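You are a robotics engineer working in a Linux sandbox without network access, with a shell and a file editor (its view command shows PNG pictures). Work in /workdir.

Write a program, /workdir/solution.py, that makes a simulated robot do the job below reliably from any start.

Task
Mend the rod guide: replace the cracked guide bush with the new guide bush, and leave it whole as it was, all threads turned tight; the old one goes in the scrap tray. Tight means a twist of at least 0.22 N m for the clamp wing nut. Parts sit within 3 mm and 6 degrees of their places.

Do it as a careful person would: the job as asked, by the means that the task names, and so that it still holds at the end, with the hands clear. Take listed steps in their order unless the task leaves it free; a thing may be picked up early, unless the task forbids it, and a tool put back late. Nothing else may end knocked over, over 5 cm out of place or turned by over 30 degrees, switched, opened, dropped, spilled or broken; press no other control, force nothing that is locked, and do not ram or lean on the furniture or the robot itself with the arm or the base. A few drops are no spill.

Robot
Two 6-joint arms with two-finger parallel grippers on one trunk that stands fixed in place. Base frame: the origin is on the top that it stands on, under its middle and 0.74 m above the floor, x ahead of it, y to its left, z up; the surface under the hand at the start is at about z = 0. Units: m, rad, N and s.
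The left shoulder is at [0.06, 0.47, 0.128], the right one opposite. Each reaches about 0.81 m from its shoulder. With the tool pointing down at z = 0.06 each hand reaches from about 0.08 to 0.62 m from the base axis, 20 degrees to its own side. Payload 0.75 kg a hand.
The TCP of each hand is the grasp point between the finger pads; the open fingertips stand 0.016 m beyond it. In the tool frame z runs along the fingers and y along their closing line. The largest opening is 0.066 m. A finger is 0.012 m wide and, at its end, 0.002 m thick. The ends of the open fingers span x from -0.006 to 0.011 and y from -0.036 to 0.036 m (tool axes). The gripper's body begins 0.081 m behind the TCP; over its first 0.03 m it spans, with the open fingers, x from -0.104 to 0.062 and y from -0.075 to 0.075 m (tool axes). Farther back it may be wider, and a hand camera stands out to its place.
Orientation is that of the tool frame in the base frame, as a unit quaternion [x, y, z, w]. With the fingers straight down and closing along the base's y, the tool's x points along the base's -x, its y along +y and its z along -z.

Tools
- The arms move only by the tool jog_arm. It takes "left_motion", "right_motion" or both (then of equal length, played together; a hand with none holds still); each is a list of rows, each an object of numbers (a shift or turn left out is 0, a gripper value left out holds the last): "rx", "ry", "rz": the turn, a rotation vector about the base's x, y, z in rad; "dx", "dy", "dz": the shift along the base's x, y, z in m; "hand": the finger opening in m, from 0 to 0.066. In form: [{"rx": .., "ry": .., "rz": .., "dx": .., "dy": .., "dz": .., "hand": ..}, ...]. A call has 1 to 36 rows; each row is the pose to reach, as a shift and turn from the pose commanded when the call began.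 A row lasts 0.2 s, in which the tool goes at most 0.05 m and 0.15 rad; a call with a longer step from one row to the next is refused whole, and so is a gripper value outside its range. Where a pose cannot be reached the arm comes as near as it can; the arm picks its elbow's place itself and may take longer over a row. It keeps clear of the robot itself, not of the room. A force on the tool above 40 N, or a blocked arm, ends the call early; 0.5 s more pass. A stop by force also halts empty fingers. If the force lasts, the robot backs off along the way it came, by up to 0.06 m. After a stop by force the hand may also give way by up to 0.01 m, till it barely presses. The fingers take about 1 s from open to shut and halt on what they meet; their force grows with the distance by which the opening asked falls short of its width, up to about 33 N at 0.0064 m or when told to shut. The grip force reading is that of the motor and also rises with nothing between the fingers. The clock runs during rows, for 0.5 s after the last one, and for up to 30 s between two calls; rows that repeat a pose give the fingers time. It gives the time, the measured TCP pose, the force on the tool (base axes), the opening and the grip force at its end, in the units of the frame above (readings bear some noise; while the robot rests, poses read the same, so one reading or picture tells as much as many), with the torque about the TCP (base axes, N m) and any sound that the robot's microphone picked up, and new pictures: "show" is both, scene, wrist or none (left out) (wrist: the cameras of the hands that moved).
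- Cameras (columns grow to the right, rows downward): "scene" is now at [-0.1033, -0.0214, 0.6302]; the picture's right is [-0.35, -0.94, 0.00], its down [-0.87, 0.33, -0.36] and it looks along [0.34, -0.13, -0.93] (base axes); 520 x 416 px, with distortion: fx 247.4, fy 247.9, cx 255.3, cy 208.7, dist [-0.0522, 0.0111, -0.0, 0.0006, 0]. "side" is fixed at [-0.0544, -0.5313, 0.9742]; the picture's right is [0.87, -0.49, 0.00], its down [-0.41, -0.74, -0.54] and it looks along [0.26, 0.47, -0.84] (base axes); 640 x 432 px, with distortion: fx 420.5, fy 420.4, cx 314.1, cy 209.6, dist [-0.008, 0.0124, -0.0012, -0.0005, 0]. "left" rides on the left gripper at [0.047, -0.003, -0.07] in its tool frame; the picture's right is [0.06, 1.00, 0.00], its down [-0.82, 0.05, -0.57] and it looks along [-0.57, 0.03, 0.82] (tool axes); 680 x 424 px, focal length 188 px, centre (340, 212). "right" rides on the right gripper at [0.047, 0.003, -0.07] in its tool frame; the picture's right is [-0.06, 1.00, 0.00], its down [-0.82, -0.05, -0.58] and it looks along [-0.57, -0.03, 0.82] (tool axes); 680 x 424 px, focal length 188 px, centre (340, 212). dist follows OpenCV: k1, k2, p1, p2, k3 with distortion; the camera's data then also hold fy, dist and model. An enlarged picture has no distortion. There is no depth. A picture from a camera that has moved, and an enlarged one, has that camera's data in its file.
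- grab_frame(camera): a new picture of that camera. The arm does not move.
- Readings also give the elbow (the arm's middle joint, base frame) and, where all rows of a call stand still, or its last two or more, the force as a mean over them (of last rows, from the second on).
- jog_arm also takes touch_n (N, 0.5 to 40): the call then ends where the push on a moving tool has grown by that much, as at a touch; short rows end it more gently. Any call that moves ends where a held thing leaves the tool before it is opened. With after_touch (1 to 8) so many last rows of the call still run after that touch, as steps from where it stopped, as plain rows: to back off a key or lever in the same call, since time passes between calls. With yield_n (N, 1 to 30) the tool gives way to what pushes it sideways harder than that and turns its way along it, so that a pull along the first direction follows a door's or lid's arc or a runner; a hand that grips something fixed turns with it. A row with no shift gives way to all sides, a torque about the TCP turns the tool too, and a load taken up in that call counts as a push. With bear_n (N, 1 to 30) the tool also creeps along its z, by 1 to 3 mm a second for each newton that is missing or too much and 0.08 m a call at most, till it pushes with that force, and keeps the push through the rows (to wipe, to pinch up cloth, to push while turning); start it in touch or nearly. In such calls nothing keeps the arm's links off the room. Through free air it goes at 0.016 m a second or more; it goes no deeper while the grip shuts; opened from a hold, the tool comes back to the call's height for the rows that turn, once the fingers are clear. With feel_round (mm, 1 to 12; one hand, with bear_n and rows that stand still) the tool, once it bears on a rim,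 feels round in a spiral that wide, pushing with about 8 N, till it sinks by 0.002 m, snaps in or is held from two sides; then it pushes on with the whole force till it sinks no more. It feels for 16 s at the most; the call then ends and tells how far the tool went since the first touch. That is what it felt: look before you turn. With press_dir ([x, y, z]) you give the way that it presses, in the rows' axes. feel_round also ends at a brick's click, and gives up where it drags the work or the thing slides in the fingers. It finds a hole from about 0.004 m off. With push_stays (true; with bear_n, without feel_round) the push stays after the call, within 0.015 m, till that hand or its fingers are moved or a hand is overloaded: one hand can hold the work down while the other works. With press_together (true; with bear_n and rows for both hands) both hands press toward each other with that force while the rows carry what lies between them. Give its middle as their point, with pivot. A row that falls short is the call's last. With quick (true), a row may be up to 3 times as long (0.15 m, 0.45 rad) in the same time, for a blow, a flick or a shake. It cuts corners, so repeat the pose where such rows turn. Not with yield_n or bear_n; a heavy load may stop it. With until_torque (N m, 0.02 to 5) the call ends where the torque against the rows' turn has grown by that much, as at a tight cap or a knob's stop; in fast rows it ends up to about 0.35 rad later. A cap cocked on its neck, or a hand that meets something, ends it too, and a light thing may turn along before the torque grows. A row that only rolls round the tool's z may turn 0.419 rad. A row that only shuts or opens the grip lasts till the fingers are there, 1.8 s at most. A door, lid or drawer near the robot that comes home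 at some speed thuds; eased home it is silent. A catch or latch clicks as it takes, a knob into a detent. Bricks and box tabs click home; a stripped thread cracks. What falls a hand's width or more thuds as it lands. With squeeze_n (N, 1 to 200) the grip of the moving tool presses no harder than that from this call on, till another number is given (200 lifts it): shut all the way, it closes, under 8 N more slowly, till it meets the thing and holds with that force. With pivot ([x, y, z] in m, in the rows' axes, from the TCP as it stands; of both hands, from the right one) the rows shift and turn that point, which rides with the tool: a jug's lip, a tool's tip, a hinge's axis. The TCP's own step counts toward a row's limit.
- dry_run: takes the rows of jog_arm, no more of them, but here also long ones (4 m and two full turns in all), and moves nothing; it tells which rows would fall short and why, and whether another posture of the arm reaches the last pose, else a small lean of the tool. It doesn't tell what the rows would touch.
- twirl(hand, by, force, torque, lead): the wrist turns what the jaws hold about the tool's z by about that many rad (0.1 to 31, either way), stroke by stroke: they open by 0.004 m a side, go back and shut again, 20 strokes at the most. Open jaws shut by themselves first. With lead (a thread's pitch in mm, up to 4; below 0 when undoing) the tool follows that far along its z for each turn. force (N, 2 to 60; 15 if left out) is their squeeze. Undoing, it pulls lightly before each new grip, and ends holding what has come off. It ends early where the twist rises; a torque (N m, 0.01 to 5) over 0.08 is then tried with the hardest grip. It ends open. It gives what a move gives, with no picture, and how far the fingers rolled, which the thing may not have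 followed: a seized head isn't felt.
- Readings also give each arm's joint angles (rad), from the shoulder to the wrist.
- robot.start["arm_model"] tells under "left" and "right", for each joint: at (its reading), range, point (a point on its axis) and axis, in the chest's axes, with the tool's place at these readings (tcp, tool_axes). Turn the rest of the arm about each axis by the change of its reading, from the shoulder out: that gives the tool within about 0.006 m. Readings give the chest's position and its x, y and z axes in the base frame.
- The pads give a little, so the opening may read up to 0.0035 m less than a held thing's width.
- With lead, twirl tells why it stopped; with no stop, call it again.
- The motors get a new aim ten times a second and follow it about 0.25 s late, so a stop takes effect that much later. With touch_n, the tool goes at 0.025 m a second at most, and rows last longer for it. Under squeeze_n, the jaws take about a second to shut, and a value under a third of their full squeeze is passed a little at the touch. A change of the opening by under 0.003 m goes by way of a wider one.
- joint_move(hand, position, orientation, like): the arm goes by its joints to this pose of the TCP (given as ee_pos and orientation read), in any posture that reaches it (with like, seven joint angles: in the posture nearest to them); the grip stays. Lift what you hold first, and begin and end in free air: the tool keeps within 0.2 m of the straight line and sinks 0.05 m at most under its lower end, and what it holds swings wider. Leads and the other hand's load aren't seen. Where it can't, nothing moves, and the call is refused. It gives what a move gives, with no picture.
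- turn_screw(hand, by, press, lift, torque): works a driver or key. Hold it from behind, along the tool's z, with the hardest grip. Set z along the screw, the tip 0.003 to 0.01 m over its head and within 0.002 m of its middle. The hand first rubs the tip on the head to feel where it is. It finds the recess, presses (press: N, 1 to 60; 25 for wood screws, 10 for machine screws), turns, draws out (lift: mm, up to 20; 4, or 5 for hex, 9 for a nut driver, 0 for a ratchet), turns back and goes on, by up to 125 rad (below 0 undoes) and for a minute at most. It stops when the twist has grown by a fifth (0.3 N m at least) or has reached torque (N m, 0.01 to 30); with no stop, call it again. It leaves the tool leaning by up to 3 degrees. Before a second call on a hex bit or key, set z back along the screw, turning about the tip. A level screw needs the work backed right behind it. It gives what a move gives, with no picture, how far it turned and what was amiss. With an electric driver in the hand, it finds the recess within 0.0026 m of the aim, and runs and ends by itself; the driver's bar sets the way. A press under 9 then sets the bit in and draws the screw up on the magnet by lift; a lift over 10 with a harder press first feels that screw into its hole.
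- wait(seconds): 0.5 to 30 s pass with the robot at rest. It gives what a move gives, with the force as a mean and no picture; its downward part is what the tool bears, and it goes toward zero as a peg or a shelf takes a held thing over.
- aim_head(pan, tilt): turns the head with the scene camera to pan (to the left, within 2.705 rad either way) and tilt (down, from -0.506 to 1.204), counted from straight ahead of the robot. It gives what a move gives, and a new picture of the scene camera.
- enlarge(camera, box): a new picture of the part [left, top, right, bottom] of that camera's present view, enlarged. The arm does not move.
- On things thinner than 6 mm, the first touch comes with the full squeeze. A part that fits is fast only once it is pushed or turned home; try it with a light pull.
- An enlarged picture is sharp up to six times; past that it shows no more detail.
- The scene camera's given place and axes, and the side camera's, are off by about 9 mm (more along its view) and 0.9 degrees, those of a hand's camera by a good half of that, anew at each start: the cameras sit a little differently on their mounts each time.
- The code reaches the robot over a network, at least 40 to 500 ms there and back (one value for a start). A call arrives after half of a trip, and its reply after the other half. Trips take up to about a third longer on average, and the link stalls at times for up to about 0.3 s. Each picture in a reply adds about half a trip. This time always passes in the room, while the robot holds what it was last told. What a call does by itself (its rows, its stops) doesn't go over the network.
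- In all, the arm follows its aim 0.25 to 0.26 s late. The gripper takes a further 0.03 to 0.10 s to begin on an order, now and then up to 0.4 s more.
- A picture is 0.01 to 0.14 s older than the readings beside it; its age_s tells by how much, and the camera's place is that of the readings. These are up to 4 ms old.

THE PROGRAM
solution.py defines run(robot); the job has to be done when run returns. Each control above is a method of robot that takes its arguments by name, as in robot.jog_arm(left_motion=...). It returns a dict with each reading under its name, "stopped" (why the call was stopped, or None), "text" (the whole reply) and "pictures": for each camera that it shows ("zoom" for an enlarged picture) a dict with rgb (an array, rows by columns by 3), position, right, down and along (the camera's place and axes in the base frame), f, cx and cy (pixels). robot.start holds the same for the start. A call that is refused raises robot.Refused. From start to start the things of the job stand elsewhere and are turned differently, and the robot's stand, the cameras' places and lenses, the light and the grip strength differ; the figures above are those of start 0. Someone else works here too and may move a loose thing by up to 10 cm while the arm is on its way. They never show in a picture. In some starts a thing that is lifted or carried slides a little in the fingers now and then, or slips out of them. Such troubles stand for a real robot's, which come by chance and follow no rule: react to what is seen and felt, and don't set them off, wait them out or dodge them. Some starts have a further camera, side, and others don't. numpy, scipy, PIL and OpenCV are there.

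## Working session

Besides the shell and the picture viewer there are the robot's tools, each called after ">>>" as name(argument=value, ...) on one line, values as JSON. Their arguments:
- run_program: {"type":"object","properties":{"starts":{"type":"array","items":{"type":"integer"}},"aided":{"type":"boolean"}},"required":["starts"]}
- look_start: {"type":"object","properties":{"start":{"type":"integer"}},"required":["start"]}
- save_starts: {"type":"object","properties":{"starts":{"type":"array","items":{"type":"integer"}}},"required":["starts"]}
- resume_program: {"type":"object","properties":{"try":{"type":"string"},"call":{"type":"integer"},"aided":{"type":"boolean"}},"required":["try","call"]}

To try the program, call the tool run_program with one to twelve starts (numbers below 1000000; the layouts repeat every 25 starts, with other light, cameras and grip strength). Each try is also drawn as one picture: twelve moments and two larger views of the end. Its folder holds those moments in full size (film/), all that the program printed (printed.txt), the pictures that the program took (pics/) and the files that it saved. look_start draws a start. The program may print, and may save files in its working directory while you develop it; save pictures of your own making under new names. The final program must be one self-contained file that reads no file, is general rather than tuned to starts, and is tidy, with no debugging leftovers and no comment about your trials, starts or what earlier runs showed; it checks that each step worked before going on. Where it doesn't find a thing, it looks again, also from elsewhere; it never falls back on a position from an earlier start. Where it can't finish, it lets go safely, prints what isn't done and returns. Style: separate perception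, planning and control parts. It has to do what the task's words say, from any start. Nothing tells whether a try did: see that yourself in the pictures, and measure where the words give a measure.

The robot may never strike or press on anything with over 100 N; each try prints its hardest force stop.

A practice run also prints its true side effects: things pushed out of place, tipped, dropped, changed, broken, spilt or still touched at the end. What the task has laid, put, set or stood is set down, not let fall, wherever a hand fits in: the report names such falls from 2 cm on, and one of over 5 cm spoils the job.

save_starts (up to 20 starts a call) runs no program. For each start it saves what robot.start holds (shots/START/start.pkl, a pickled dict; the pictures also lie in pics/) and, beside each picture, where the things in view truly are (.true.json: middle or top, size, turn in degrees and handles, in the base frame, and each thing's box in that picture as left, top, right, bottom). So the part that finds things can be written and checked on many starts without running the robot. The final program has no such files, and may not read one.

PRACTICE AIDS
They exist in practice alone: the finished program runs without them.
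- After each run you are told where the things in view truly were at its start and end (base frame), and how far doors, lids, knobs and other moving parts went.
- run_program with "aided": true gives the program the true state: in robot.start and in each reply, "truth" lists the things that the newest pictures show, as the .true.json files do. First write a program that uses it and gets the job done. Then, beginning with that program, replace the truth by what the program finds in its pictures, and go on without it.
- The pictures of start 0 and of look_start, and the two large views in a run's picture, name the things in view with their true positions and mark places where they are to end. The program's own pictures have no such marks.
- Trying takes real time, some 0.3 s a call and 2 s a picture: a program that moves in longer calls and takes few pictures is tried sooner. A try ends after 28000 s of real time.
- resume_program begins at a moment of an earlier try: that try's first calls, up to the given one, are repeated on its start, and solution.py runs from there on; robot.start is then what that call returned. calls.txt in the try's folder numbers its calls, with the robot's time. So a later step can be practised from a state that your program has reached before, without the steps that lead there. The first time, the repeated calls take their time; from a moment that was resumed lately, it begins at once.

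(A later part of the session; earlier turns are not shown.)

```bash
cd /workdir && cat src/n_*; cat dev_common.py; cat dev1.py; cat build.py; cat ed.py; cat lib.py; cat tl.sh
```

```text
# ----------------------------------------------------------------------------
# The job
# ----------------------------------------------------------------------------

def seated(part, place, shift=2 * MM, angle=4 * DEG):
    """Whether a part lies at this pose in its holder's frame, either way round."""
    off = inv(place) @ part.T
    askew = max(norm(off[1:3, 0]), 0 if part.kind.round_about_x else norm(off[:2, 2]))
    return norm(off[:3, 3]) < shift and askew < angle


class Job(Threading):
    """The steps. Each can be begun again after a trouble, and goes on from how things then are."""

    ROD_PULL = 0.075
    TRIES = 5

    def steps(self):
        return [("find the things", self.prepare),
                ("take the first wing nut off", lambda: self.take_nut_off(0)),
                ("take the second wing nut off", lambda: self.take_nut_off(1)),
                ("take the clamp off", self.take_clamp_off),
                ("draw the rod back", lambda: self.slide_rod(self.ROD_PULL, 5 * MM)),
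                ("put the cracked bush in the tray", self.scrap_old_bush),
                ("fit the new bush", self.fit_new_bush),
                ("push the rod home", lambda: self.slide_rod(0.0, 1.2 * MM)),
                ("put the clamp on", self.put_clamp_on),
                ("put the first wing nut on", lambda: self.put_nut_on(0)),
                ("put the second wing nut on", lambda: self.put_nut_on(1)),
                ("stand clear", lambda: self.park(self.right))]

    def prepare(self):
        for hand in (self.left, self.right):
            self.park(hand)
            if not (hand.calibrate() or hand.calibrate()):
                raise Trouble(f"the {hand.side} camera does not show its fingers clearly")
        for part in (self.bench.guide, self.bench.tray, self.bench.new_bush):
            self.survey(part)
        self.take_bearings(self.right)

    def take_nut_off(self, index):
        nut = self.bench.nuts[index]
        if nut.holder is self.bench.guide:
            self.unscrew(self.right, nut, STUDS[index])
        self.pick_up(self.right, nut)
        self.put_aside(self.right, nut)

    def take_clamp_off(self):
        hand, clamp = self.right, self.bench.clamp
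        self.pick_up(hand, clamp)
        self.put_aside(hand, clamp)

    def slide_rod(self, to, within):
        hand, rod, guide = self.right, self.bench.rod, self.bench.guide
        for _ in range(4):
            self.pick_up(hand, rod)
            for _ in range(10):
                at = (inv(guide.pose) @ rod.pose)[0, 3]
                if abs(to - at) < within / 2:
                    break
                goal = guide.pose @ pose((at + np.clip(to - at, -0.02, 0.02), 0, ROD_HEIGHT)) @ inv(rod.T)
                self.look(hand, hand.go(goal, speed=0.008, free=False, show="wrist"))
                note("rod", mmdeg(difference(guide.pose, rod.pose)), ft(hand))
            self.let_go(hand, rod, guide, True)
            note("rod at", mmdeg(difference(np.eye(4), rod.T)))
            if abs(rod.T[0, 3] - to) < within:
                return
        raise Trouble("the rod does not slide")

    def scrap_old_bush(self):
        hand, bush, tray = self.right, self.bench.old_bush, self.bench.tray
        self.pick_up(hand, bush)
        for _ in range(3):
            places = [tray.pose @ flat_pose(0, 0, TRAY_FLOOR + BUSH_RADIUS, k * np.pi / 2) for k in range(4)]
            place = places[self.room.easiest(hand, [[P @ inv(bush.T)] for P in places])]
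            before = tray.middle
            view = self.look(hand, self.travel(hand, raised(place, 0.09) @ inv(bush.T), show="wrist"), False)
            if not (self.bench.measure(view, tray, spread_of(6, 4, 1, 3))
                    or self.bench.search(view, tray, before, hand.closer)):
                raise Trouble("the scrap tray is not where it was", tray)
            if norm((tray.middle - before)[:2]) < 0.012:
                break
        self.set_down(hand, bush, place)
        if np.abs(apply(inv(tray.pose), bush.middle)[:2]).max() > 0.05:
            raise Trouble("the cracked bush is not in the tray")

    def fit_new_bush(self):
        bush, guide = self.bench.new_bush, self.bench.guide
        places = [flat_pose(*SADDLE, yaw) for yaw in (0, np.pi)]

        def reaches(hand, P):
            outward = pose(unit((P[:3, 3] - hand.chain.shoulder) * (1, 1, 0)) * 0.015 + Z * 0.09)
            return any(self.room.cost(hand, [outward @ T]) < np.inf for T in bush_grasps(P))
        fitters = [hand for hand in (self.right, self.left) if reaches(hand, guide.pose @ places[0])]
        takers = [hand for hand in (self.right, self.left) if bush.holder is hand or reaches(hand, bush.pose)]
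        if not (fitters and takers):
            raise Trouble("the new bush or its seat is out of reach", bush)
        hand = next((hand for hand in takers if hand in fitters), None)
        if hand is None:
            self.use(takers[0])
            self.pick_up(takers[0], bush)
            self.put_aside(takers[0], bush, fitters[0])
            hand = fitters[0]
        self.use(hand)
        self.pick_up(hand, bush, [guide.pose @ P for P in places])
        self.insert(hand, bush, places, 0.016)
        if not seated(bush, places[0]):
            raise Trouble("the new bush does not sit in the saddle")
        self.use(self.right)

    def use(self, hand):
        """Makes room for this hand, and lets it find its bearings."""
        self.park(self.left if hand is self.right else self.right)
        if hand.bearings.seen_at is None:
            self.take_bearings(hand)

    def put_clamp_on(self):
        hand, clamp, place = self.right, self.bench.clamp, pose(SADDLE)
        self.pick_up(hand, clamp, [self.bench.guide.pose @ place])
        self.insert(hand, clamp, [place], STUD_TOP - SADDLE[2])
        if not seated(clamp, place, 2.5 * MM, 3 * DEG):
            raise Trouble("the clamp does not sit on the saddle")

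    def put_nut_on(self, index):
        hand, nut, stud = self.right, self.bench.nuts[index], STUDS[index]
        if nut.holder is not self.bench.guide or nut.T[2, 3] > CLAMP_TOP + self.THREAD + 2 * MM:
            self.pick_up(hand, nut)
            places = [flat_pose(*stud[:2], CLAMP_TOP + self.THREAD, k * np.pi / 4) for k in range(8)]
            self.insert(hand, nut, places, STUD_TOP - CLAMP_TOP - self.THREAD)
        self.screw_down(hand, nut, stud)

    def free_hands(self):
        """Lets go of what is fixed, takes note of what has been lost, and parks the hands."""
        for hand in (self.left, self.right):
            part = self.load(hand)
            if part is self.bench.rod:
                part.put(self.bench.guide)
            elif part and hand.opening < GRIPS[part.kind].width - 4.5 * MM:
                part.put(Table, flat_pose(*part.pose[:2, 3], 0, heading(part.pose[:3, 0])) @ part.kind.rests[0])
            if not self.load(hand):
                hand.grip(max(hand.opening, 0.044))
            self.park(hand)

    def regroup(self, trouble):
        self.free_hands()
        if self.room:
            self.survey(self.bench.guide)
            missing = trouble.missing
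            if missing and missing.holder is Table and missing.kind.colour and missing is not self.bench.guide:
                self.survey(missing)
            self.take_bearings(self.right)

    def attempt(self, step):
        trouble = None
        for _ in range(self.TRIES):
            try:
                if trouble:
                    self.regroup(trouble)
                return step()
            except Trouble as new_trouble:
                trouble = new_trouble
                note("TROUBLE", trouble)
        raise trouble

import pickle, time
np.set_printoptions(linewidth=200, suppress=True)
class Rec:
    def __init__(s, robot):
        s._r=robot; s.start=robot.start; s.Refused=robot.Refused; s.log=[('start',{},robot.start)]; REC[0]=s
    def __getattr__(s, name):
        f=getattr(s._r,name)
        def call(**k):
            r=f(**k); s.log.append((name,k,{**r,'pictures':{c:{a:(b if a!='rgb' else None) for a,b in p.items()} for c,p in r.get('pictures',{}).items()}})); return r
        return call
    def save(s):
        import zlib
        pickle.dump(s.log,open('log.pkl','wb'))
def mmdeg(d): return np.round(np.r_[np.asarray(d)[:3]*1e3,np.asarray(d)[3:]/DEG],2)
def truth(r,name): return [t for t in r['truth'] if t['name']==name]
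LOGF=open('log.txt','w')
def say(*a): print(*a,file=LOGF,flush=True)
def err(h,goal):
    T=h.pose; return mmdeg(np.r_[apply(T,Z*FINGER_END)-apply(goal,Z*FINGER_END),turn_vector(T@inv(goal))])
def ft(h): return h.arm.reading('contact_force'),h.arm.reading('torque'),h.opening,h.arm.reading('gripper_force')
PICS=True; COUNT=[0]
def note(*a,pic=None):
    n=len(REC[0].log)-1+BASECALL[0]
    say(n,*[str(x).replace('array','') if not isinstance(x,np.ndarray) else '['+' '.join(f'{v:g}' for v in np.round(x,2))+']' for x in a])
    if pic and PICS:
        v,b,fit,o=pic; COUNT[0]+=1; T=inv(v.camera)@fit.T
        im=v.rgb.copy(); ol=Outline(v,b,T,[Placed(o,inv(fit.T))],3.0)
        if len(ol.points):
            for x,y in np.round(ol.at(T)[0]).astype(int): im[max(y,0):y+1,max(x,0):x+1]=(0,255,0)
        cv2.imwrite(f'f{n:03d}_{COUNT[0]}.jpg',im[...,::-1],[1,92])
REC=[None]; BASECALL=[0]
def freeze(job):
    import copy
    names={id(Table):'table',id(job.bench.guide):'guide',id(job.left):'left',id(job.right):'right',id(None):None}
    d={'parts':[{**{k:v for k,v in vars(p).items() if k!='kind'},'holder':names[id(p.holder)]} for p in job.bench.parts]}
    for h in (job.left,job.right):
        d[h.side]=({k:v for k,v in vars(h.arm).items() if k not in('link','chain')},{k:v for k,v in vars(h.bearings).items() if k!='chain'},h.mount)
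    d['room']={k:(v.astype(np.float16) if v.dtype!=bool else v) for k,v in vars(job.room).items() if k!='bench'}
    d['call']=len(REC[0].log)-1+BASECALL[0]; d['start']={k:v for k,v in START[0].items() if k not in('pictures','truth')}
    return copy.deepcopy(d)
def thaw(d,job):
    b=job.bench; H={'table':Table,'guide':b.guide,'left':job.left,'right':job.right,None:None}
    for p,v in zip(b.parts,d['parts']): vars(p).update(v); p.holder=H[v['holder']]
    for h in (job.left,job.right):
        a,be,h.mount=d[h.side]; vars(h.arm).update(a); vars(h.bearings).update(be)
    job.room=Room.__new__(Room); job.room.bench=b; vars(job.room).update({k:(v.astype(float) if v.dtype!=bool else v) for k,v in d['room'].items()}); BASECALL[0]=d['call']
START=[None]
def begin(robot):
    robot=Rec(robot); d=pickle.loads(zlib.decompress(base64.b64decode(BLOB))) if BLOB else None
    now=robot.start
    if d:
        pics={s:robot._r.grab_frame(camera=s)['pictures'][s] for s in('left','right')}
        robot.start={**d['start'],**{k:v for k,v in now.items() if k not in('truth','arm_model')},'pictures':pics}
    START[0]=d['start'] if d else now
    link=Link(robot); job=Job(link)
    if d: thaw(d,job); BASECALL[0]+=2
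    return robot,link,job,d['next'] if d else 0
def truthline(link,job):
    G=job.bench.guide.pose; tr=link.readings.get('truth',[]); g=[t for t in tr if t['name']=='rod guide']
    if g: G=flat_pose(*g[0]['centre'][:2],0,g[0]['yaw']*DEG)
    return [(t['name'][:9],*np.round(apply(inv(G),t['centre'])*1e3).astype(int).tolist(),round(wrap(t['yaw']*DEG-heading(G[:3,0]))/DEG),t['tilt']) for t in tr if 'tilt' in t and any(w in t['name'] for w in('bush','shift','nut'))]
def run(robot):
    robot,link,job,first=begin(robot)
    try:
        for i,(name,f) in list(enumerate(job.steps()))[first:LAST]:
            note('=====',i,name,link.readings['time_s']); job.attempt(f)
            note('truth',truthline(link,job))
            pickle.dump({**freeze(job),'next':i+1},open(f'cp_{i}.pkl','wb'))
        print('done')
    except Trouble as t: print('gave up:',i,t); note('GAVE UP',t)
    finally: robot.save()
LAST=99
"""build.py            -> final solution.py;  build.py dev.py [runs/NNN_startK/cp_name.pkl] -> dev build (optionally resumed)"""
import glob,sys,re,os,base64,pickle,zlib
text=''.join(open(f).read() for f in sorted(glob.glob('/workdir/src/[a-z]_*.py')))
if len(sys.argv)>1:
    blob=open(sys.argv[2],'rb').read() if len(sys.argv)>2 else None
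    if blob: print('resume at call',pickle.loads(blob)['call'])
    text+=f'\nimport base64,zlib\nBLOB={base64.b64encode(zlib.compress(blob)) if blob else None!r}\n'+open('/workdir/dev_common.py').read()+open(sys.argv[1]).read()
else: text=re.sub(r'(?m)^ *note\(.*\n','',text)
open('/workdir/solution.py','w').write(text.rstrip()+'\n')
compile(text,'solution.py','exec')
def sub(f,a,b):
    f='/workdir/src/'+[g for g in __import__('os').listdir('/workdir/src') if g.startswith(f)][0] if len(f)==1 else f
    s=open(f).read(); assert s.count(a)==1,(f,a[:80],s.count(a)); open(f,'w').write(s.replace(a,b))
def span(f,a,b,new):
    """replace from the start of a up to (not including) b; b=None: to the end"""
    f='/workdir/src/'+[g for g in __import__('os').listdir('/workdir/src') if g.startswith(f)][0] if len(f)==1 else f
    s=open(f).read(); assert s.count(a)==1,(f,a[:80],s.count(a)); i=s.index(a); j=len(s) if b is None else s.index(b,i+1)
    open(f,'w').write(s[:i]+new+s[j:])
import glob, pickle, json
exec(''.join(open(f).read() for f in sorted(glob.glob('/workdir/src/[a-y]_*.py'))))
from PIL import Image
def note(*a,**k): pass
def mmdeg(d): return np.round(np.r_[np.asarray(d)[:3]*1e3,np.asarray(d)[3:]/DEG],2)
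def loadpic(path):
    d=json.load(open(path.replace('.png','.json')))
    d={k:(np.array(v) if isinstance(v,list) else v) for k,v in d.items()}
    d['rgb']=np.array(Image.open(path).convert('RGB'))
    return d
#!/bin/bash
# tl.sh rundir from to  -> log lines by call number
grep -v -e '  arm ' -e '  fed ' $1/log.txt | awk -v a=${2:-0} -v b=${3:-99999} '$1>=a && $1<=b' | cut -c1-${W:-170}
```

```bash
cd /workdir && cat replay.py ds.py; cat fake.py | head -80; cat dev2.py; ls runs; ls runs/016_start26 | head -30
```

```text
"""replay.py solution_copy rundir : re-runs a dev solution on its recorded replies and saves rundir/fits.pkl (every measure/search/sight)."""
import sys,glob,pickle,os,json,numpy as np
from PIL import Image
sol,run=os.path.abspath(sys.argv[1]),os.path.abspath(sys.argv[2])
L=pickle.load(open(run+'/log.pkl','rb')); files=[f for f in sorted(glob.glob(run+'/pics/*.png')) if not os.path.basename(f).startswith('000_')]
os.makedirs('/tmp/rp',exist_ok=True); os.chdir('/tmp/rp')
G={'__name__':'sol'}; exec(compile(open(sol).read(),sol,'exec'),G); G['PICS']=False
class Done(BaseException): pass
class R:
    start=L[0][2]; Refused=RuntimeError; i=0; k=0
    def __getattr__(s,name):
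        def call(**kw):
            s.i+=1
            if s.i>=len(L) or L[s.i][0]!=name: raise Done
            r=dict(L[s.i][2]); r['pictures']=dict(r['pictures'])
            for c in r['pictures']:
                f=files[s.k]; s.k+=1; assert f.endswith(c+'.png'),(f,c)
                r['pictures'][c]={**r['pictures'][c],'rgb':np.array(Image.open(f).convert('RGB')),'file':f}
            return r
        return call
V=G['View']; init=V.__init__
def vinit(s,p): init(s,p); s.file=p.get('file')
V.__init__=vinit
out=[]; B=G['Bench']; robot=R(); KN={id(G[n]):n for n in('BASE','TRAY','ROD','BUSH','OLD_BUSH','CLAMP','NUT')}
def state(b): return [(p.name,KN[id(p.kind)],p.pose if p.holder and (p.holder is not b.guide or b.guide.holder) else None,p.as_built,type(p.holder).__name__) for p in b.parts]
m=B.measure
def measure(b,view,part,spread):
    rec=dict(call=robot.i,file=view.file,camera=view.camera.copy(),blocked=np.packbits(view.blocked>0),state=state(b),index=b.parts.index(part),spread=spread,truth=L[robot.i][2].get('truth'))
    ok=m(b,view,part,spread); out.append({**rec,'ok':ok,'T':part.pose}); return ok
B.measure=measure
try: G['run'](robot)
except Done: pass
pickle.dump(out,open(run+'/fits.pkl','wb')); print(run,robot.i,len(L),len(out))
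from lib import *
np.set_printoptions(linewidth=200,suppress=True,precision=2)
def records(pattern):
    return [dict(r,run=f.split('/')[1]) for f in sorted(glob.glob(f'runs/{pattern}/fits.pkl')) for r in pickle.load(open(f,'rb'))]
class Holder: pose=np.eye(4); up=Z
def restore(r):
    v=View(loadpic(r['file'])); v.camera=r['camera'].copy(); v.blocked=np.unpackbits(r['blocked'])[:v.blocked.size].reshape(v.blocked.shape)
    b=Bench()
    for p,(name,kind,T,built,h) in zip(b.parts,r['state']):
        p.holder,p.T,p.as_built=(None,None,False) if T is None else (Table,T,built)
    return v,b,b.parts[r['index']]
def overlay(v,body,T,others=Body(),col=(0,255,0),im=None):
    im=v.rgb.copy() if im is None else im; C=inv(v.camera)@T; ol=Outline(v,body,C,[Placed(others,inv(T))],3.0)
    if len(ol.points):
        for x,y in np.round(ol.at(C)[0]).astype(int): im[max(y,0):y+1,max(x,0):x+1]=col
    return im
def sheet(ims,out,cols=3,scale=.8,labels=None):
    ims=[cv2.resize(cv2.copyMakeBorder(i,0,max(0,424-i.shape[0]),0,max(0,680-i.shape[1]),0)[:424,:680],None,fx=scale,fy=scale,interpolation=cv2.INTER_AREA) for i in ims]
    for i,l in zip(ims,labels or []): cv2.putText(i,str(l),(3,12),0,.45,(255,255,0),1)
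    ims+=[ims[0]*0]*(-len(ims)%cols)
    cv2.imwrite(out,np.vstack([np.hstack(ims[i:i+cols]) for i in range(0,len(ims),cols)])[...,::-1])
"""offline logic test: python3 fake.py START  (uses the built solution.py, perception patched out)"""
import sys,pickle,json,glob,os,numpy as np
from scipy.spatial.transform import Rotation
k=int(sys.argv[1]); S=pickle.load(open(f'/workdir/shots/{k}/start.pkl','rb'))
tr={}
for f in glob.glob(f'/workdir/shots/{k}/pics/*.true.json'):
    j=json.load(open(f))
    for t in (j if isinstance(j,list) else j['things']): tr[(t['name'],'top' in t)]=t
S['truth']=list(tr.values()); os.makedirs('/workdir/tmp/fake',exist_ok=True); os.chdir('/workdir/tmp/fake')
N={}; exec(compile(open('/workdir/solution.py').read(),'solution.py','exec'),N); globals().update({a:b for a,b in N.items() if a[0]!='_' and a not in('k','S')})
class Fake:
    class Refused(Exception): pass
    def __init__(s):
        s.start=S; s.r={a:b for a,b in S.items() if a not in('pictures','truth')}; s.arm={}; s.q={}; s.cmd={}; s.n=0; s.turn=0
        for side in('left','right'):
            a=s.arm[side]=Arm(Link(s),side); s.q[side]=a.aim; s.cmd[side]=a.chain.tool_pose(a.aim)
    def jog_arm(s,**k):
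        s.n+=1; stop=None
        for side in('left','right'):
            rows=k.get(side+'_motion')
            if not rows: continue
            assert len(rows)<=36; a=s.arm[side]; O=prev=s.cmd[side]
            for w in rows:
                T=pose(O[:3,3]+[w['dx'],w['dy'],w['dz']],turn([w['rx'],w['ry'],w['rz']])@O[:3,:3]); d=difference(prev,T); prev=T
                assert norm(d[:3])<=.05 and (norm(d[3:])<=.15 or norm(d[3:5])<.01 and abs(d[5])<.419),d
                s.q[side]=a.chain.solve(T,s.q[side]); assert s.q[side] is not None and (s.q[side]<a.chain.high).all() and (s.q[side]>a.chain.low).all(),s.q[side]
                if 'hand' in w: s.r[side+'_width']=w['hand'] if w['hand']>0 else WIDTH[0]
            s.cmd[side]=T; q=s.q[side]-a.sag(s.q[side]); T=a.chain.tool_pose(q); full=np.zeros(7); full[a.chain.used]=q
            s.r.update({side+'_ee_pos':T[:3,3],side+'_orientation':Rotation.from_matrix(T[:3,:3]).as_quat(),side+'_joint angles':full}); s.r['time_s']+=.2*len(rows)+.8
        if 'until_torque' in k: stop='torque'
        return {**s.r,'stopped':stop,'text':'','pictures':{}}
WIDTH=[0.017]
Hand.view=lambda s,*a,**k:None; Hand.calibrate=lambda s:True; Bench.sight=lambda *a,**k:True; Bench.measure=lambda *a,**k:True
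old=Job.seize
def seize(s,h,p,w): WIDTH[0]=w-.001; old(s,h,p,w); WIDTH[0]=.017
Job.seize=seize
f=Fake()
try: run(f)
finally: print(k,'calls',f.n,'time',round(f.r['time_s']))
def run(robot):
    robot=Rec(robot); S=robot.start; link=Link(robot); job=Job(link); R,L=job.right,job.left; a=R.arm
    g=truth(S,'rod guide')[0]; G=flat_pose(*g['centre'][:2],0,g['yaw']*DEG)
    job.bench=b=Bench(G); out=[]
    L.go(pose((0.2,0.33,0.22),pointing_down(heading((-.14,.14)))))
    R.go(pose((0.2,-0.25,0.2),pointing_down(heading((-.14,-.22))))); note('cal',R.calibrate())
    job.look(R,R.go(pose(apply(G,(-0.02,0,0.15)),pointing_down(g['yaw']*DEG)),show='wrist'))
    for p,yaw in (((-40,-45,110),-90),((-40,-20,105),-90),((-40,-90,95),-90),((-20,-60,105),-50),((-50,-60,105),-120),((-20,-42,110),0),((-40,-42,110),30)):
        v=job.look(R,job.travel(R,b.guide.pose@pose(mm(*p),pointing_down(yaw*DEG)),0.085,show='wrist'))
        for n in b.nuts:
            T=inv(R.camera)@n.pose; c=v.project(apply(T,Z*0.012)); r=0.03*188/T[2,3]
            box=[int(c[0]-1.6*r),int(c[1]-r),int(c[0]+1.6*r),int(c[1]+r)]
            if min(box)>=0 and box[2]<680 and box[3]<424:
                z=R.view(box=box); out.append((z.rgb,z.f,z.centre,z.blocked,T))
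    pickle.dump(out,open('nutviews.pkl','wb'))
002_start0
003_start0
004_start0
005_start0
006_start10
006_start3
006_start4
006_start5
007_start3
008_start3
009_start3
010_start3
011_start3
012_start3
013_start28
015_start0
016_start25
016_start26
016_start27
016_start28
016_start29
016_start30
sol016.py
calls.txt
cp_0.pkl
cp_1.pkl
cp_10.pkl
cp_11.pkl
cp_2.pkl
cp_3.pkl
cp_4.pkl
cp_5.pkl
cp_6.pkl
cp_7.pkl
cp_8.pkl
cp_9.pkl
f012_1.jpg
f014_2.jpg
f016_3.jpg
f017_4.jpg
f018_5.jpg
f019_6.jpg
f020_7.jpg
f021_8.jpg
f023_9.jpg
f024_10.jpg
f030_11.jpg
f031_12.jpg
f039_13.jpg
f040_14.jpg
f047_15.jpg
f048_16.jpg
f057_17.jpg
```

```bash
cd /workdir && W=150 ./tl.sh runs/016_start26 0 130
```

```text
0 ===== 0 find the things 0.0
1 go left [0.36 -0.42 -1.06 -0.06 0.13 0.01]
6 go right [0.46 -1.44 -1.01 -0.23 0.22 -0.3]
12 search rod guide 0.89 705 [163.75 -45.53 -4.42 -0.39 -0.16 -70.04]
14 search scrap tray 0.84 280 [244.7 -305.13 -4.89 0.8 0.32 35.42]
16 search new bush 0.87 109 [204.49 175.81 17.04 -0.63 0.5 163.71]
17 go right [-1.56 1.25 1.44 0.1 0.08 0.4]
17 sight 0.89 305 [-15.3 -2.11 -0.99 2.04 0.75 0.44]
18 go right [0.83 -0.48 -1.24 -0.04 0.15 0.13]
18 sight 0.9 348 [0.06 0.61 0.08 0.18 0.14 -0.15]
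18 truth [('new guide', -194, 109, 27, 54, 0), ('shift rod', 16, 1, 42, 0, 0), ('bush clam', -40, 0, 51, 0, 0), ('clamp win', -40, -42, 71, 0, 0), ('c
18 ===== 1 take the first wing nut off 36.9
19 go right [1.03 -0.03 3.57 0.4 -0.06 0.2]
19 sight 0.86 251 [1.04 1.28 1.2 -0.27 -0.39 -0.14]
20 measure wing nut 0.93 377 [0.14 -0.12 -0.23 0.22 -0.31 -0.23]
20 nut at [0.14 -0.12 58.77 0.22 -0.31 -0.23]
21 go right [-0.26 -0.54 0.48 -0.05 -0.07 0.01]
21 sight 0.91 276 [0.91 -0.05 0.28 -0.15 -0.37 -0.13]
22 turn 0.37 ([0.4, 4.4, 0.6], [-0.22, -0.07, -0.08], 0.0167, 32.9)
23 sight 0.89 389 [0.23 -0.62 -0.11 -0.19 -0.61 -0.27]
24 measure wing nut 0.82 395 [-0.69 0.07 0.66 0.35 -0.33 0.31]
24 nut at [-0.66 -0.18 59.5 0.41 -0.26 21.2]
25 turn 3.13 ([0.1, -1.0, -0.6], [-0.13, 0.07, -0.06], 0.0168, 33.3)
27 turn 3.15 ([0.8, -0.4, 1.2], [-0.27, 0.01, -0.11], 0.0168, 32.8)
29 turn 3.13 ([-0.1, -3.2, 0.2], [0.05, 0.18, -0.14], 0.0169, 32.9)
30 sight 0.89 386 [0.12 -0.3 0.05 -0.22 -0.3 0.04]
31 measure wing nut 0.83 407 [0.37 0.04 -0.19 0.12 0.54 -0.19]
31 nut at [-0.33 -0.17 61.18 0.78 -0.03 -159.69]
32 trim [0.71 1.02 0.12 0.92 -0.21 0.19]
33 trim [0.6 -0.48 0.16 0.56 -0.25 0.19]
34 turn 3.15 ([-1.3, -4.1, -0.6], [0.12, 0.05, -0.08], 0.0167, 33.1)
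36 turn 3.13 ([-0.5, -1.2, 1.8], [-0.3, 0.19, -0.12], 0.0169, 33.3)
38 turn 3.15 ([-0.2, -0.5, 0.5], [-0.13, 0.16, -0.13], 0.017, 32.6)
39 sight 0.93 405 [-0.3 -0.14 0.49 -0.17 0.06 0.11]
40 measure wing nut 0.82 419 [-0.1 0.13 -0.32 0.26 -0.44 -1.14]
40 nut at [-0.14 0.09 62.74 0.33 -0.38 19.49]
41 trim [0.84 -0.09 -0.59 0.77 -0.28 0.4]
42 turn 3.16 ([-0.2, -1.2, 2.1], [-0.1, 0.27, -0.16], 0.017, 33.1)
44 turn 3.14 ([-0.6, -3.1, 1.0], [0.06, 0.08, -0.12], 0.0169, 32.7)
46 turn 3.14 ([1.4, -1.3, 2.3], [-0.28, 0.25, -0.1], 0.0166, 33.0)
47 sight 0.91 393 [0.27 -0.31 0.28 -0.23 -0.03 -0.06]
48 measure wing nut 0.79 405 [0.42 -0.44 -0.12 -0.47 0.38 -0.7]
48 nut at [-0.54 0.26 64.5 0.41 0.75 -160.41]
49 trim [1.01 0.77 -1.78 0.99 -0.27 0.5]
50 trim [0.56 0.14 -1.84 0.83 -0.18 0.48]
51 go right [0.5 0.25 0.68 0.25 -0.08 0.02]
52 turn 3.16 ([0.5, -1.9, 0.5], [0.04, -0.1, -0.14], 0.0168, 32.2)
54 turn 3.14 ([0.3, -2.9, 0.5], [-0.08, -0.04, -0.13], 0.0169, 32.8)
56 turn 3.15 ([0.5, 1.2, 2.4], [-0.2, -0.02, -0.11], 0.0167, 33.8)
57 sight 0.92 382 [-0.25 -0.16 -0.18 -0.26 0.07 0]
58 measure wing nut 0.83 418 [-0.43 0.25 -0.38 0.23 -0.41 -0.04]
58 nut at [-0.49 0.08 65.99 0.3 -0.36 20.53]
59 turn 3.14 ([-0.7, -5.2, 1.1], [-0.14, 0.0, -0.11], 0.0168, 32.2)
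61 turn 3.14 ([-1.0, -1.4, -0.2], [-0.18, -0.03, -0.06], 0.0171, 32.9)
63 turn 3.15 ([-0.6, 2.7, 2.4], [-0.22, 0.04, -0.12], 0.0169, 33.1)
64 go right [-0.06 0.29 -1.05 -0.25 0.07 0.52]
65 go right [0.65 0.4 -0.44 0.07 -0.19 0.04]
65 feed 0.4 -0.0 ([0.6, 1.6, -1.6], [-0.16, -0.04, 0.03], 0.0169, 33.0)
66 go right [-0.21 1.53 -0.2 0.3 0.1 -0.01]
67 go right [0.57 0.41 -1.16 -0.1 -0.13 0.03]
67 feed 1.2 -0.0 ([0.4, 4.2, -1.0], [-0.11, -0.05, 0.02], 0.0169, 32.9)
68 measure wing nut 0.87 235 [-0.14 -0.47 -1.68 -0.52 -0.88 -8.27]
68 held wing nut [0.29 0.08 -20.59 0.87 -0.4 171.53] 16.9
69 go right [-1.22 0.52 1.9 0.09 0.11 -0.03]
69 sight 0.62 95 [4.16 -0.14 3.1 -1.12 -1.57 0.39]
70 measure wing nut 0.92 331 [0.06 -0.02 -0.09 0.02 -0.18 -0.09]
70 held wing nut [0.23 0.11 -20.68 1.14 -0.38 171.44] 16.9
71 go right [-0.84 -0.02 -0.5 -0.02 0.02 -0]
72 go right [-0.54 0.01 0.8 -0.15 -0 0.01]
73 go right [-0.29 0.04 1.83 -0.09 -0.06 0]
74 go right [0.3 0.99 3.16 0.12 -0.2 0.01]
75 go right [0.55 1.9 7.72 0.61 -0.35 0.1]
76 feed -0.6 -8.3 ([4.3, 11.1, 1.0], [-0.12, 0.09, 0.01], 0.0169, 32.8)
78 go right [-0.96 -0.35 -1.59 -0.06 0.25 -0.06]
78 sight 0.73 120 [4.38 0.17 4.23 -0.95 -2.19 0.5]
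79 measure wing nut 0.89 280 [2.64 1.09 0.56 -0.18 -1.34 -0.26]
79 truth [('new guide', -194, 109, 27, 54, 0), ('shift rod', 16, 1, 42, 0, 0), ('bush clam', -40, 0, 51, 0, 0), ('clamp win', -30, 124, 12, 131, 0), (
79 ===== 2 take the second wing nut off 201.1
80 go right [1.06 -0.6 0.13 -0.16 -0.12 0.06]
80 sight 0.88 269 [0.88 0.9 0.28 0.52 0.32 -0.1]
81 measure wing nut 0.87 405 [0.33 -0.01 -0.18 0.13 0.79 0.23]
81 nut at [0.33 -0.01 58.82 0.13 0.79 0.23]
82 go right [0.51 0.88 1.19 0.33 -0.16 -0.03]
82 sight 0.88 264 [0.17 0.17 -0.09 0.36 0.26 -0.22]
83 trim [0.26 1.27 1.16 0.23 -0.08 0.06]
84 trim [0.47 1.22 1.16 0.22 -0.14 0.02]
85 trim [0.42 1.17 1.16 0.22 -0.14 0.02]
86 trim [0.42 1.12 1.16 0.22 -0.14 0.02]
87 trim [0.42 1.12 1.16 0.22 -0.14 0.02]
88 trim [0.42 1.17 1.21 0.22 -0.14 0.02]
89 trim [0.42 1.17 1.21 0.22 -0.14 0.02]
90 turn 1.0 ([-0.9, -4.1, 0.2], [0.27, 0.07, -0.18], 0.0169, 33.0)
91 sight 0.86 317 [0.14 -0.3 0.09 0.01 0.05 -0.05]
92 measure wing nut 0.83 402 [-0.39 0.22 0.78 0.12 0.51 -0.15]
92 nut at [-0.39 -0.21 59.8 -0.15 0.53 57.53]
93 turn 3.14 ([1.0, 2.5, 0.8], [0.01, 0.03, -0.16], 0.0168, 33.2)
95 turn 3.14 ([-1.0, -0.9, 1.4], [0.23, 0.03, -0.13], 0.0167, 32.7)
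97 turn 3.15 ([0.7, 5.3, 2.1], [-0.05, -0.09, -0.09], 0.017, 33.5)
98 sight 0.88 311 [-0.02 -0.03 -0.08 0.1 0.03 -0.03]
99 measure wing nut 0.87 414 [0.45 -0.2 0.06 -0.13 -0.69 -0.61]
99 nut at [-0.4 -0.28 61.74 -0.82 -0.27 -122.55]
100 trim [-0.14 0.45 -0.16 -0.04 0.23 -0.03]
101 turn 3.15 ([-0.3, -1.9, 0.9], [0.09, -0.18, -0.1], 0.0171, 33.2)
103 turn 3.14 ([0.3, -1.1, 0.3], [0.01, -0.16, -0.11], 0.0167, 33.3)
105 turn 3.14 ([-1.1, -4.0, 0.2], [0.22, -0.17, -0.13], 0.0169, 33.6)
106 sight 0.88 313 [0.29 0.11 -0.13 0.03 -0.02 0.01]
107 measure wing nut 0.85 424 [-0.11 0.26 -0.53 -0.03 0.07 -0.39]
107 nut at [-0.27 0.05 63.09 -0.06 0.05 57.22]
108 trim [-0.13 -0.3 -0.94 -0.28 0.24 0.57]
109 turn 3.14 ([-0.1, -0.3, 2.0], [0.0, -0.12, -0.14], 0.0167, 32.9)
111 turn 3.15 ([0.9, 0.2, 2.4], [-0.04, -0.15, -0.13], 0.017, 33.0)
113 turn 3.14 ([0.7, 3.9, 3.6], [-0.06, -0.12, -0.12], 0.0167, 32.9)
114 sight 0.86 307 [-0.27 0.17 0.27 0.11 0.03 0.01]
115 measure wing nut 0.83 419 [0.12 -0.36 0.2 -0.11 -0.11 0.41]
115 nut at [-0.37 0.1 65.17 -0.18 0.06 -122.28]
116 go right [-0.68 1.87 2.05 0.41 0.12 -0.01]
117 go right [-0.36 -1.43 -1.94 -0.44 0.07 0.09]
118 go right [0.37 1.78 1.69 0.25 -0.11 0.03]
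119 trim [-0.74 -0.37 1.12 -0.25 0.18 -0.05]
120 turn 3.15 ([1.0, 3.9, 0.0], [0.09, -0.15, -0.07], 0.0166, 33.1)
122 turn 3.14 ([-0.5, -3.5, -0.2], [0.51, -0.06, -0.15], 0.0169, 32.7)
124 turn 3.14 ([1.1, 6.7, 2.9], [-0.11, -0.02, -0.06], 0.0166, 32.6)
126 turn 3.14 ([1.8, 7.1, 2.3], [-0.11, -0.06, -0.09], 0.0168, 32.9)
127 go right [0.32 1.43 1.48 0.17 -0.03 0.01]
128 go right [0.17 0.69 -1.23 -0.14 0.02 0.02]
128 feed 1.2 -0.0 ([-0.5, 3.0, -0.9], [-0.11, 0.09, 0.02], 0.0168, 33.4)
129 go right [0.4 1.56 0.05 0.2 -0.04 0.01]
130 go right [0.51 0.61 -0.66 0.04 -0.13 0.02]
130 feed 0.7 -0.0 ([0.4, 0.4, -1.2], [0.12, 0.02, 0.06], 0.0168, 32.9)
```

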